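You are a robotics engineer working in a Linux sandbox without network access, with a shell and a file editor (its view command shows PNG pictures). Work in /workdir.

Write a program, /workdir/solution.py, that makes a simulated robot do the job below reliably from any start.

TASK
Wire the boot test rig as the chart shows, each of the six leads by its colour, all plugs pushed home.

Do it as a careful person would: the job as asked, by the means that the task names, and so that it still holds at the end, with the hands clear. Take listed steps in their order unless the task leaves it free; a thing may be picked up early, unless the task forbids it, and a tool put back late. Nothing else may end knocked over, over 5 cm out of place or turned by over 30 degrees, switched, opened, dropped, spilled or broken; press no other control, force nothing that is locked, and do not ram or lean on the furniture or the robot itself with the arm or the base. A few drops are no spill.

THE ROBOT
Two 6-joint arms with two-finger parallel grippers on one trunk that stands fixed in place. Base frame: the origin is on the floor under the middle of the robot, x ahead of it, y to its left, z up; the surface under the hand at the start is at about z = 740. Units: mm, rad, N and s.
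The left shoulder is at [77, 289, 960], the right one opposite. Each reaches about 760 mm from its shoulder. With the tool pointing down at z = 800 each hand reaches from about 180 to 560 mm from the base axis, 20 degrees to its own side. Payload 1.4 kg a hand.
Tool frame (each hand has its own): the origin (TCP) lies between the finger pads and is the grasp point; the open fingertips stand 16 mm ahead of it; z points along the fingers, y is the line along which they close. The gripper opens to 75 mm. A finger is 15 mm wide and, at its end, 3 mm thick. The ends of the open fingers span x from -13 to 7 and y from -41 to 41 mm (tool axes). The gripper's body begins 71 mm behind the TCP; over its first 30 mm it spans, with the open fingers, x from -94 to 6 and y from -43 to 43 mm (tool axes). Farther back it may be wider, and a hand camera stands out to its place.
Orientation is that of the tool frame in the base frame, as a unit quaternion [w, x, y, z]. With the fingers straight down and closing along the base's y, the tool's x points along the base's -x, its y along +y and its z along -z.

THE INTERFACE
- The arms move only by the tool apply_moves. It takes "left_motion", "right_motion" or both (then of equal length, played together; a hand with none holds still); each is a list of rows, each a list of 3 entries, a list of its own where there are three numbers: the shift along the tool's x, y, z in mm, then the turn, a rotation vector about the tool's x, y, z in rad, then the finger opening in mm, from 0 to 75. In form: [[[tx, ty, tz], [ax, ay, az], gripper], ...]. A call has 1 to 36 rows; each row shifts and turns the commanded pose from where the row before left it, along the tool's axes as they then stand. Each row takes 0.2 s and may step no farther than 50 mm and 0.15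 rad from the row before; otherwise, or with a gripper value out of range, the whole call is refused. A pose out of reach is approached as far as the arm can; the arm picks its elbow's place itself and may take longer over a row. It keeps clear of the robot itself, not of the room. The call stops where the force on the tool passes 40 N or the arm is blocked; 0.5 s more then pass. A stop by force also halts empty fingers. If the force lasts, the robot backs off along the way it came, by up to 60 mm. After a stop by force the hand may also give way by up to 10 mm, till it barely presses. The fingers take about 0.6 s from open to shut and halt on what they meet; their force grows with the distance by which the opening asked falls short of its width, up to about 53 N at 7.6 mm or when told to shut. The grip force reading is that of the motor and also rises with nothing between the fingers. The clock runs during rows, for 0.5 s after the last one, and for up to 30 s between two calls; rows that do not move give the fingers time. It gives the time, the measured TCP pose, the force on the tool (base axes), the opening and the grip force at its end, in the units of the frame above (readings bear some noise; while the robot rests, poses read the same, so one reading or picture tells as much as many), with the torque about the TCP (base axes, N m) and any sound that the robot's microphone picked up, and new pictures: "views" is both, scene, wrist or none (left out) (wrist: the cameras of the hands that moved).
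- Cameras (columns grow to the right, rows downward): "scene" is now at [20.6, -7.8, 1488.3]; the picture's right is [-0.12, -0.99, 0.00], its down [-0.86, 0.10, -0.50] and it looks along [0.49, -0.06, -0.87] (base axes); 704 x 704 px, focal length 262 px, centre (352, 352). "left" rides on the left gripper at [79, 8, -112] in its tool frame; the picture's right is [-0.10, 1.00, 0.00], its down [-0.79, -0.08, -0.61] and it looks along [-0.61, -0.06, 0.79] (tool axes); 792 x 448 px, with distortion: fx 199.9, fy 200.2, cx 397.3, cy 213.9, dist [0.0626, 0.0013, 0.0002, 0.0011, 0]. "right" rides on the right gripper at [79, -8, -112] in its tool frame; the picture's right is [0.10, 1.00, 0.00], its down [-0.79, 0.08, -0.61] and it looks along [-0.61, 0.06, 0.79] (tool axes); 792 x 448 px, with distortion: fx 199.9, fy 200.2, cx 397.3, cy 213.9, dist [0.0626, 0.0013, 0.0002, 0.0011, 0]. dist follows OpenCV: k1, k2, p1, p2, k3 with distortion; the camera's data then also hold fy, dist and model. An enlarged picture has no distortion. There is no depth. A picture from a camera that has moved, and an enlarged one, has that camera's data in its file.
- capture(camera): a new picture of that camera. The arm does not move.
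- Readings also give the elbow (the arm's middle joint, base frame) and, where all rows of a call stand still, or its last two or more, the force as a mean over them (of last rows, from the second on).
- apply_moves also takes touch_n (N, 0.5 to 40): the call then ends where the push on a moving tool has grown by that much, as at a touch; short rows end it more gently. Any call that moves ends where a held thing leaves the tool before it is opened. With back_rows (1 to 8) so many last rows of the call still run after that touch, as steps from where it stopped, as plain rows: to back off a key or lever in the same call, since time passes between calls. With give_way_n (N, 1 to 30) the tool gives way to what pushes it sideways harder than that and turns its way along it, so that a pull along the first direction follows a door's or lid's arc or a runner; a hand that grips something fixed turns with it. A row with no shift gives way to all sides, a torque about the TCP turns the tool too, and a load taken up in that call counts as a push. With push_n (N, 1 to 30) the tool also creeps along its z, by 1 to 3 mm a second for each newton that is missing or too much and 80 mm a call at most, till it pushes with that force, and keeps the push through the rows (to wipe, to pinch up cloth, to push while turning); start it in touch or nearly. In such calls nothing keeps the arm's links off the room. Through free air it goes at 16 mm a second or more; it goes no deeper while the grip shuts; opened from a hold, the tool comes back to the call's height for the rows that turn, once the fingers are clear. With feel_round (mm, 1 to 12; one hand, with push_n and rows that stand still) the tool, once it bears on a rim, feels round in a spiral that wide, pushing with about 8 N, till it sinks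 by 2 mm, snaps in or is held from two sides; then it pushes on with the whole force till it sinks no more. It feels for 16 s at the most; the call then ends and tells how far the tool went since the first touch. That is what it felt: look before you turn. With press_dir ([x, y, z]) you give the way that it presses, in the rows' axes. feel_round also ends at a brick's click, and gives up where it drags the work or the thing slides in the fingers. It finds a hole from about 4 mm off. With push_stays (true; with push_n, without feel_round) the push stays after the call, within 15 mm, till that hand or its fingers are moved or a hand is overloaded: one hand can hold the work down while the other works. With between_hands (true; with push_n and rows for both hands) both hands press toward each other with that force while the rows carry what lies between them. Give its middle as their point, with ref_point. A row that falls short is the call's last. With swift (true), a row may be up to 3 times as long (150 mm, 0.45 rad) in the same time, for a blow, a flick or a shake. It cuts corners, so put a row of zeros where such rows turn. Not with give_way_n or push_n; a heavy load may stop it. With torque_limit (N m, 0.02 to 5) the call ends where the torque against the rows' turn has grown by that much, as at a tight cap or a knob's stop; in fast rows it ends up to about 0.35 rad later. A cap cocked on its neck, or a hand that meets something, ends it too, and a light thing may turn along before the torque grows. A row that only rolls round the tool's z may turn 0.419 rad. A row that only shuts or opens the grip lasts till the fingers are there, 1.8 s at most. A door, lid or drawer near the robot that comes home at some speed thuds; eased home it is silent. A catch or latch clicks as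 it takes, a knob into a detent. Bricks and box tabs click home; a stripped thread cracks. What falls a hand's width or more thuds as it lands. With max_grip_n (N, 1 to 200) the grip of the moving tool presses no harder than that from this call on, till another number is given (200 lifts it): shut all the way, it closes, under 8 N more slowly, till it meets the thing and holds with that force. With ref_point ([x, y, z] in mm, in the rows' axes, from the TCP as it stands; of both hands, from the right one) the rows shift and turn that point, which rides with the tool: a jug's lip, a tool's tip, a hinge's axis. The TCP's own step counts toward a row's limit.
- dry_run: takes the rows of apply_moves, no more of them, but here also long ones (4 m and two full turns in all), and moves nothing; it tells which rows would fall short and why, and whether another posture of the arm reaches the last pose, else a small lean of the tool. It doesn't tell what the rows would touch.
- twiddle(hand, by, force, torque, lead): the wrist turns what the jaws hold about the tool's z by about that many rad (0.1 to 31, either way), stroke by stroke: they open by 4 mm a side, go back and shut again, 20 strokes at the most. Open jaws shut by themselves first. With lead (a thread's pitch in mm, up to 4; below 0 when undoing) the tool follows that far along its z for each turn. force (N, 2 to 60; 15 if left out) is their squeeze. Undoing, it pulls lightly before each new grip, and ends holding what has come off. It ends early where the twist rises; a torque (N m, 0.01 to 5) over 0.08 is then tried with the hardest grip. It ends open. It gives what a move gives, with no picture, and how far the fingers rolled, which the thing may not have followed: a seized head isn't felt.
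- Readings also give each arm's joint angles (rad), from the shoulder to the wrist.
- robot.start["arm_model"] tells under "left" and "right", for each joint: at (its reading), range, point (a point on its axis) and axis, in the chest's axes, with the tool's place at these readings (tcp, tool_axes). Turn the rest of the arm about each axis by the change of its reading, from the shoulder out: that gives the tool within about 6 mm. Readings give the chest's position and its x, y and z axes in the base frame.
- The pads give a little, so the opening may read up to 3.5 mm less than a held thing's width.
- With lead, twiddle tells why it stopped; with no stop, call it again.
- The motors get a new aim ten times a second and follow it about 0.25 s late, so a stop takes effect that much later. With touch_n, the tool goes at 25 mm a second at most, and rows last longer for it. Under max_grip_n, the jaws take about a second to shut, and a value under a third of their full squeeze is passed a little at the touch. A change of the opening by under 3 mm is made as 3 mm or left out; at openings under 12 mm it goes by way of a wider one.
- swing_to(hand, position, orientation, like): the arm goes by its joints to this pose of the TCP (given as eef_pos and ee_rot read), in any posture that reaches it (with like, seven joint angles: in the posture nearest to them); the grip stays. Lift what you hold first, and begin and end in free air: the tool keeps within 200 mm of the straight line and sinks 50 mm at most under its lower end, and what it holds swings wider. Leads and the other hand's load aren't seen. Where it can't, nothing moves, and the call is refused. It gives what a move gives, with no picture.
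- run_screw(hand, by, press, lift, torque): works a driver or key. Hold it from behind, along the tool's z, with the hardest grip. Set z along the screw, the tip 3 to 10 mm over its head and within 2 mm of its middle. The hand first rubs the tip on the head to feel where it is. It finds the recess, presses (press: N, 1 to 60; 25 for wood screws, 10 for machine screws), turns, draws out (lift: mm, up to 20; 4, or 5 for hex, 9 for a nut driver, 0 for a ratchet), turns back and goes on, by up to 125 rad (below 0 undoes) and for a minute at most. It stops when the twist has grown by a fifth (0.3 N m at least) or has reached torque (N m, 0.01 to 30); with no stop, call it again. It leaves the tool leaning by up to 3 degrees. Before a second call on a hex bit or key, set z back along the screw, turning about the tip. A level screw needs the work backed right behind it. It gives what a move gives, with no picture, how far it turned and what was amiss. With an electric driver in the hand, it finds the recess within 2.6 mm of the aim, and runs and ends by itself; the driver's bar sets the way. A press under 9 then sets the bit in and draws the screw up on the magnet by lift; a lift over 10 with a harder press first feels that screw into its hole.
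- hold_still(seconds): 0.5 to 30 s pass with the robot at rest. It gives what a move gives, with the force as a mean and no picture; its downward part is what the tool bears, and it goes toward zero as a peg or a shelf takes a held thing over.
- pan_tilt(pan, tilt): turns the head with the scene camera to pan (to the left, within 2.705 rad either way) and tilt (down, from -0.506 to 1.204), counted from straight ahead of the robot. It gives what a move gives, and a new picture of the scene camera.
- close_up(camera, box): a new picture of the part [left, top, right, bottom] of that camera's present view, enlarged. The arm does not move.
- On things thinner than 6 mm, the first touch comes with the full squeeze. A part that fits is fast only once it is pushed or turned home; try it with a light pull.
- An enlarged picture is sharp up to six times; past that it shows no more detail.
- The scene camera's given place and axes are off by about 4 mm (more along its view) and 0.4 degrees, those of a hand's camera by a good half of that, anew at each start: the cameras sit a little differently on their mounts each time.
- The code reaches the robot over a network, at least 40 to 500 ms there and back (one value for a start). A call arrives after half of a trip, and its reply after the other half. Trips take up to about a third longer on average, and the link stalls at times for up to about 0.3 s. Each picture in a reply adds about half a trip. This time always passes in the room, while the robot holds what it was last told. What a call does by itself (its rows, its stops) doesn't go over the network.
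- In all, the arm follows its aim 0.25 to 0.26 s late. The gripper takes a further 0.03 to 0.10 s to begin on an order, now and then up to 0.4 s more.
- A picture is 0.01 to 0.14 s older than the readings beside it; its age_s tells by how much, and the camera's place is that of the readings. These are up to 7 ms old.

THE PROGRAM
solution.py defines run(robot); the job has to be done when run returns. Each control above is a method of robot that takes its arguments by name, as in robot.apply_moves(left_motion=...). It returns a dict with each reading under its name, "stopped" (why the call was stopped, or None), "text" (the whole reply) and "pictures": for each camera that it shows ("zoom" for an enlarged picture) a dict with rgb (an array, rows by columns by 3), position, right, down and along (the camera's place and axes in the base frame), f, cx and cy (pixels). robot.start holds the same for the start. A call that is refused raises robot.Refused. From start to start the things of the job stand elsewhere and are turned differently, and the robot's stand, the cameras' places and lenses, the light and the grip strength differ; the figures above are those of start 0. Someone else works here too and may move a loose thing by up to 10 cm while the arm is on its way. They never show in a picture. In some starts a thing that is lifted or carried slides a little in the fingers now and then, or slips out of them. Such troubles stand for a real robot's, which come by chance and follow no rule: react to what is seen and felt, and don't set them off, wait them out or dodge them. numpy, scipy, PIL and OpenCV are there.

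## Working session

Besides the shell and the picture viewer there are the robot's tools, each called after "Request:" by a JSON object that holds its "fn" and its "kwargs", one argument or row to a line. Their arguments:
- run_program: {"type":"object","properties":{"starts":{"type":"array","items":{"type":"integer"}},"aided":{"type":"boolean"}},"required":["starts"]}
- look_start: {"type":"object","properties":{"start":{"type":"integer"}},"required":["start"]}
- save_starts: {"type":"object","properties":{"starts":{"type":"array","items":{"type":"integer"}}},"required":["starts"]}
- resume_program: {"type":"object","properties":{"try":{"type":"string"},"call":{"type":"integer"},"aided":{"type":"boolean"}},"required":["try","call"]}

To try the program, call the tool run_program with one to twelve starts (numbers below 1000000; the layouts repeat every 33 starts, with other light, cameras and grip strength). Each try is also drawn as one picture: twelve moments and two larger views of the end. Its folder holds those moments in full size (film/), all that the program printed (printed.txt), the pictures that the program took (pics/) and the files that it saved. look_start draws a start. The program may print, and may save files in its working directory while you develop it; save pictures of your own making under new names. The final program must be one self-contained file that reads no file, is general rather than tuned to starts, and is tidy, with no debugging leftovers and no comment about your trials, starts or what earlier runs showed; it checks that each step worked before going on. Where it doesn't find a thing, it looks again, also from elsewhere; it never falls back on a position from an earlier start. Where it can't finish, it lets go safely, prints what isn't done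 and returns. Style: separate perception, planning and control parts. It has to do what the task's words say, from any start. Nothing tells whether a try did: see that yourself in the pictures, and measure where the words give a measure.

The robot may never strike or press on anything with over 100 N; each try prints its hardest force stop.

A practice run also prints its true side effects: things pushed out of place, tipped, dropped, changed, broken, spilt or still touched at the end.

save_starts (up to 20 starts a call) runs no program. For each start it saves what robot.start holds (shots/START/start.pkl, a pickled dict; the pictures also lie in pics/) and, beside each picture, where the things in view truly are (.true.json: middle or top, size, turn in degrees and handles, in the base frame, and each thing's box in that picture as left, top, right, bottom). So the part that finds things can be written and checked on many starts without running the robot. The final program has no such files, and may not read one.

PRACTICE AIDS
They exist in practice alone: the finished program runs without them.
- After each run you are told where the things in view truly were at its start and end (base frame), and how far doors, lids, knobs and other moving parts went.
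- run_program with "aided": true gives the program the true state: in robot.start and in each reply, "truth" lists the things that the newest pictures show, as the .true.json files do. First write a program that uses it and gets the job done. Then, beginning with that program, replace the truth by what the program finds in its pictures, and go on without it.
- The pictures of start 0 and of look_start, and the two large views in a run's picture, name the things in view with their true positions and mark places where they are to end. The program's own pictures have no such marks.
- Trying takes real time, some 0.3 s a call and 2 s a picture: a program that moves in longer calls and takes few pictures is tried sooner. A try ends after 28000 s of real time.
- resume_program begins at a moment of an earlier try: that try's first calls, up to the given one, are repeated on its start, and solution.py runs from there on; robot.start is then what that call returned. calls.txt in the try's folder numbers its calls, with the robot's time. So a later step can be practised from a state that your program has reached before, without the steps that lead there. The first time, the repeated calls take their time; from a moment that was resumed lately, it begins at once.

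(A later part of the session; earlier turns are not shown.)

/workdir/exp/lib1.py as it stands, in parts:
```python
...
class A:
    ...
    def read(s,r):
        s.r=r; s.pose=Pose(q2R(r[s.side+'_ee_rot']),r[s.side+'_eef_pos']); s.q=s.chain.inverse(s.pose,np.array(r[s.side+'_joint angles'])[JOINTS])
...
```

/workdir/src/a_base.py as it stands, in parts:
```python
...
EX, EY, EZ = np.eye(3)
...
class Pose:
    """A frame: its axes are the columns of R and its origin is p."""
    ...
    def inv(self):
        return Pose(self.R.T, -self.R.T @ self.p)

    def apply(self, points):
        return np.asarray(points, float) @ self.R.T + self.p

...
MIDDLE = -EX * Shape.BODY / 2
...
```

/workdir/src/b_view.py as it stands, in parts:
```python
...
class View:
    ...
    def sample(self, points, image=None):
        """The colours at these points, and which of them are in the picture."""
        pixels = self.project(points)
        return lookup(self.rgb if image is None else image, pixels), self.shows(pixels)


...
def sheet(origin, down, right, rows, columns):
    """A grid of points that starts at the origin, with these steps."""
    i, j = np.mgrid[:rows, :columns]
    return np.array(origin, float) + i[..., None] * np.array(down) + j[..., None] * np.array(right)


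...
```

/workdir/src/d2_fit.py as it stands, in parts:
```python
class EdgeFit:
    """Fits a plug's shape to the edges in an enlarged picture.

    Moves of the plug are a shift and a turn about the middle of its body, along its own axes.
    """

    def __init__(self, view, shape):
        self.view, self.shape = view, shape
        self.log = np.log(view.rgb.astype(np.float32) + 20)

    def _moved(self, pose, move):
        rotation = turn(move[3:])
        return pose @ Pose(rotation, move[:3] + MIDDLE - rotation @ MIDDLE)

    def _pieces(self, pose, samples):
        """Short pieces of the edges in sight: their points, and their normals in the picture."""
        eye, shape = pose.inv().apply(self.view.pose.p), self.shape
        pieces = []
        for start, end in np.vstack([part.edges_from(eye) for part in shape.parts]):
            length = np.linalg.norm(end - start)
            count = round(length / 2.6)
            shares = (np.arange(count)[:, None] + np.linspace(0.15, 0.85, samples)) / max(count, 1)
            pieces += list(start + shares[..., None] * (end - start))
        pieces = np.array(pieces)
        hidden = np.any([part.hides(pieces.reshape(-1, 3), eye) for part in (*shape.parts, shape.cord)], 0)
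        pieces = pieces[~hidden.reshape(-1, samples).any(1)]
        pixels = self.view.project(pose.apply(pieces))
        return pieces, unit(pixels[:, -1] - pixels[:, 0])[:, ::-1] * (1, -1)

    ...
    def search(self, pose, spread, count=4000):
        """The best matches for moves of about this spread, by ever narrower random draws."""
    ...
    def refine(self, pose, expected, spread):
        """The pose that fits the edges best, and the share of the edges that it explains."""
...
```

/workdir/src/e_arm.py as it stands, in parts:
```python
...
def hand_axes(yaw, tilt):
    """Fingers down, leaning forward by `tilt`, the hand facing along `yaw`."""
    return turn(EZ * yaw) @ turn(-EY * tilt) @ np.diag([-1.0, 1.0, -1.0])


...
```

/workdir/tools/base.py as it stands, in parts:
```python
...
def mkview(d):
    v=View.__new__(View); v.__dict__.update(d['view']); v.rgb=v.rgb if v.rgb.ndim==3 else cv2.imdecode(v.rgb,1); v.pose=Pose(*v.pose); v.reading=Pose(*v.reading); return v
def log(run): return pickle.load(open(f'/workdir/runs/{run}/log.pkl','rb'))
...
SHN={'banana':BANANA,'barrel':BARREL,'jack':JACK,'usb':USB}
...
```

View /workdir/view/m.png

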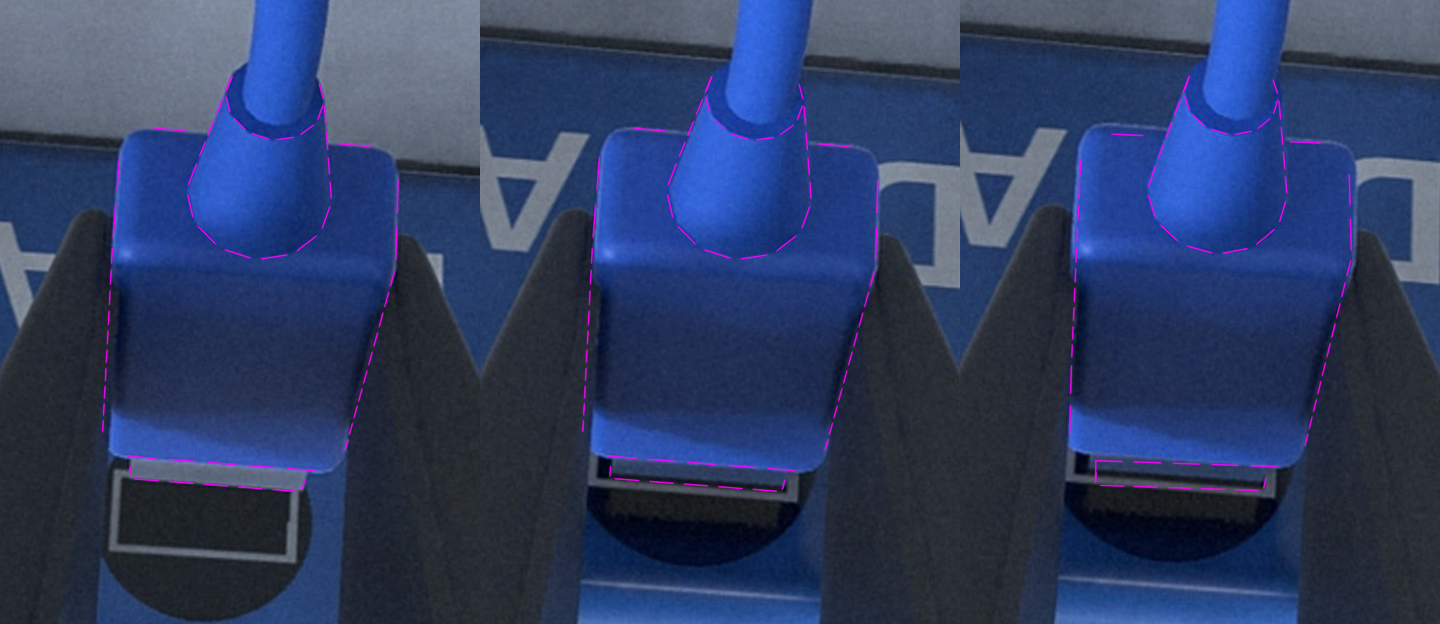

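```bash
cd /workdir && cp -r src old/src_017 && python - <<'E'
import re
p='src/d2_fit.py'; s=open(p).read()
s=s.replace('''    Moves of the plug are a shift and a turn about the middle of its body, along its own axes.
    """

    def __init__(self, view, shape):
        self.view, self.shape = view, shape
''','''    Moves of the plug are a shift and a turn about the middle of its body, along its own axes.
    `jaws` is the pose and the opening of a hand that holds the plug.
    """

    def __init__(self, view, shape, jaws=None):
        self.view, self.shape, self.jaws = view, shape, jaws
''')
s=s.replace('''        pieces = pieces[~hidden.reshape(-1, samples).any(1)]
''','''        if self.jaws:
            hand, opening = self.jaws
            in_hand = hand.inv() @ pose
            x, y, _ = in_hand.apply(pieces.reshape(-1, 3)).T
            hidden |= (np.abs(y - in_hand.apply(MIDDLE)[1]) > opening / 2 - 0.6) & (x > -17) & (x < 4)
        pieces = pieces[~hidden.reshape(-1, samples).any(1)]
''')
open(p,'w').write(s)
E
cat > tools/t37.py <<'E'
exec(open('tools/base.py').read())
import re
for run in ('017_start0','017_start21','017_start6'):
  L=log(run)
  for n,d in enumerate(L[:200]):
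    if d['tag']!='fit' or d['args'][1][1]!=3 or d['args'][0][0]!=6 or (d['shape']!='usb' and d['match']>0.72): continue
    lk=L[n-1]; v=mkview(d); ex=Pose(*d['expected']);reach,spread=d['args']; row=f"{run[4:]} {n} {d['shape']} w={lk['width']}"
    for jaws in (None,(Pose(*lk['tool']),lk['width'])):
        E=EdgeFit(v,SHN[d['shape']],jaws); R=[]
        for p in [ex]+E.search(ex,reach):
            q,m=E.refine(p,ex,spread); e=(Pose(*lk['tool'])@Pose(hand_axes(0,0.52).T)).inv()@q; R.append((m,e.apply(MIDDLE)[[0,2]],math.degrees(math.asin(-e.R[2,0]))))
        R.sort(key=lambda r:-r[0]); row+=f' | {R[0][0]:.2f} {R[0][1]} {R[0][2]:.1f} sd {np.std([r[1][0] for r in R]):.1f}'
    print(row)
E
python tools/t37.py
```

```text
start0 71 usb w=15.1 | 0.81 [  8.17 -12.07] -1.0 sd 2.3 | 0.95 [  7.71 -11.83] -0.9 sd 0.2
start0 73 usb w=15.1 | 0.87 [  7.63 -11.8 ] -0.9 sd 0.2 | 0.97 [  6.98 -11.46] -0.7 sd 0.0
start0 79 usb w=15.1 | 0.85 [  9.   -12.45] -1.4 sd 1.1 | 0.95 [  6.66 -11.23] -0.9 sd 0.2
start0 85 usb w=15.1 | 0.78 [  6.81 -11.34] -0.8 sd 0.4 | 0.94 [  6.7  -11.28] -0.8 sd 0.4
start0 89 usb w=15.1 | 0.79 [  6.78 -11.28] -0.9 sd 0.0 | 0.97 [  6.73 -11.26] -0.9 sd 0.1
start0 93 usb w=15.1 | 0.84 [  7.02 -11.32] -1.2 sd 0.5 | 0.96 [  6.76 -11.2 ] -1.2 sd 0.1
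start0 101 usb w=15.1 | 0.73 [  8.35 -12.1 ] 0.1 sd 0.5 | 0.90 [  7.97 -11.89] 0.2 sd 0.2
start0 103 usb w=15.1 | 0.82 [  9.52 -12.66] -0.2 sd 1.2 | 0.95 [  7.64 -11.67] 0.3 sd 0.0
start0 107 usb w=15.1 | 0.81 [  9.08 -12.38] -0.3 sd 1.6 | 0.91 [  6.92 -11.26] 0.2 sd 0.8
start0 111 usb w=15.1 | 0.90 [  2.1  -16.02] 0.2 sd 0.4 | 0.96 [  0.53 -15.1 ] 0.6 sd 0.9
start21 7 barrel w=12.3 | 0.64 [  7.4  -11.56] -2.6 sd 0.2 | 0.92 [  7.47 -12.38] 0.1 sd 0.0
start21 28 barrel w=11.5 | 0.48 [ 10.76 -11.51] 2.5 sd 0.8 | 0.75 [ 8.09 -9.94] 2.1 sd 0.3
start21 188 usb w=14.6 | 0.82 [  7.02 -13.63] -7.4 sd 0.0 | 0.99 [  6.89 -13.56] -7.4 sd 0.1
start21 195 usb w=14.6 | 0.75 [  6.18 -13.75] -6.7 sd 0.0 | 0.91 [  6.24 -13.79] -6.8 sd 0.0
start6 7 usb w=15.1 | 0.84 [  9.26 -10.65] -0.8 sd 1.1 | 0.95 [  8.86 -10.43] -0.7 sd 0.8
start6 9 usb w=15.1 | 0.84 [  9.5  -10.77] -0.9 sd 0.2 | 0.94 [  8.55 -10.27] -0.6 sd 0.0
start6 13 usb w=15.1 | 0.90 [  9.13 -10.56] 1.1 sd 0.3 | 0.99 [ 7.76 -9.85] 1.4 sd 0.1
start6 21 usb w=15.1 | 0.80 [  7.41 -10.44] 0.1 sd 0.0 | 0.96 [  7.18 -10.32] 0.2 sd 0.0
start6 23 usb w=15.1 | 0.87 [  7.33 -10.41] 0.1 sd 0.0 | 0.96 [  6.96 -10.22] 0.2 sd 0.0
start6 33 usb w=15.1 | 0.75 [  7.47 -10.36] 1.8 sd 0.1 | 0.86 [  7.11 -10.16] 1.9 sd 0.1
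start6 69 barrel w=12.2 | 0.77 [ 8.72 -9.04] -0.2 sd 0.4 | 0.88 [ 8.83 -9.09] -0.2 sd 0.0
```

```bash
cd /workdir && cat > tools/t38.py <<'E'
exec(open('tools/base.py').read())
import re,collections
R=collections.defaultdict(list)
for run in ('017_start0','017_start21','017_start6','017_start29'):
  L=log(run); lead=None
  for line in open(f'runs/{run}/trace.txt'):
    if line.startswith('=='): lead=line.split()[1]
    m=re.search(r'fit#(\d+)',line)
    if not m or int(m[1])>200: continue
    n=int(m[1]); d=L[n]
    if d['match']<0.6 or d['args'][1][1]==3: continue
    v=mkview(d); whole=mkview(L[n-1]); P=Pose(*d['found'])
    pts=P.apply(sheet((-36,-2,2),4*EX,2*EY,7,3)); c=np.median(v.sample(pts)[0].reshape(-1,3),0)
    bg=np.median(whole.rgb[:150].reshape(-1,3),0); t=np.log(c+8)-np.log(bg+8)
    R[lead,'table' if P.p[2]<20 else 'seat'].append(t)
for k in sorted(R):
    a=np.array(R[k]); l=a.mean(1); print(k,len(a),'light',np.round([l.min(),l.max()],2),'chroma',(a-l[:,None]).min(0),(a-l[:,None]).max(0))
E
python tools/t38.py
```

```text
('black', 'seat') 3 light [-1.11 -0.67] chroma [ 0.   -0.02 -0.  ] [ 0.02 -0.    0.01]
('black', 'table') 4 light [-1.33 -1.04] chroma [-0.02 -0.02 -0.02] [ 0.02 -0.    0.03]
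('blue', 'seat') 5 light [-0.57 -0.26] chroma [-0.55 -0.05  0.52] [-0.48 -0.03  0.58]
('blue', 'table') 7 light [-0.61 -0.35] chroma [-0.53 -0.06  0.55] [-0.48 -0.05  0.57]
('green', 'seat') 5 light [-0.52 -0.31] chroma [-0.36  0.46 -0.14] [-0.33  0.48 -0.11]
('green', 'table') 5 light [-0.59 -0.42] chroma [-0.36  0.46 -0.15] [-0.31  0.49 -0.1 ]
('red', 'seat') 4 light [-0.84 -0.64] chroma [ 0.68 -0.35 -0.46] [ 0.8  -0.29 -0.36]
('red', 'table') 4 light [-0.72 -0.62] chroma [ 0.77 -0.36 -0.45] [ 0.8  -0.32 -0.43]
('white', 'seat') 7 light [0.18 0.41] chroma [ 0.04 -0.   -0.06] [ 0.06  0.01 -0.05]
('white', 'table') 8 light [0.11 0.35] chroma [ 0.04  0.   -0.07] [ 0.06  0.01 -0.05]
('yellow', 'seat') 6 light [-0.36  0.05] chroma [ 0.59  0.37 -1.13] [ 0.69  0.45 -0.97]
('yellow', 'table') 6 light [-0.6  -0.05] chroma [ 0.56  0.33 -1.12] [ 0.67  0.44 -0.89]
```

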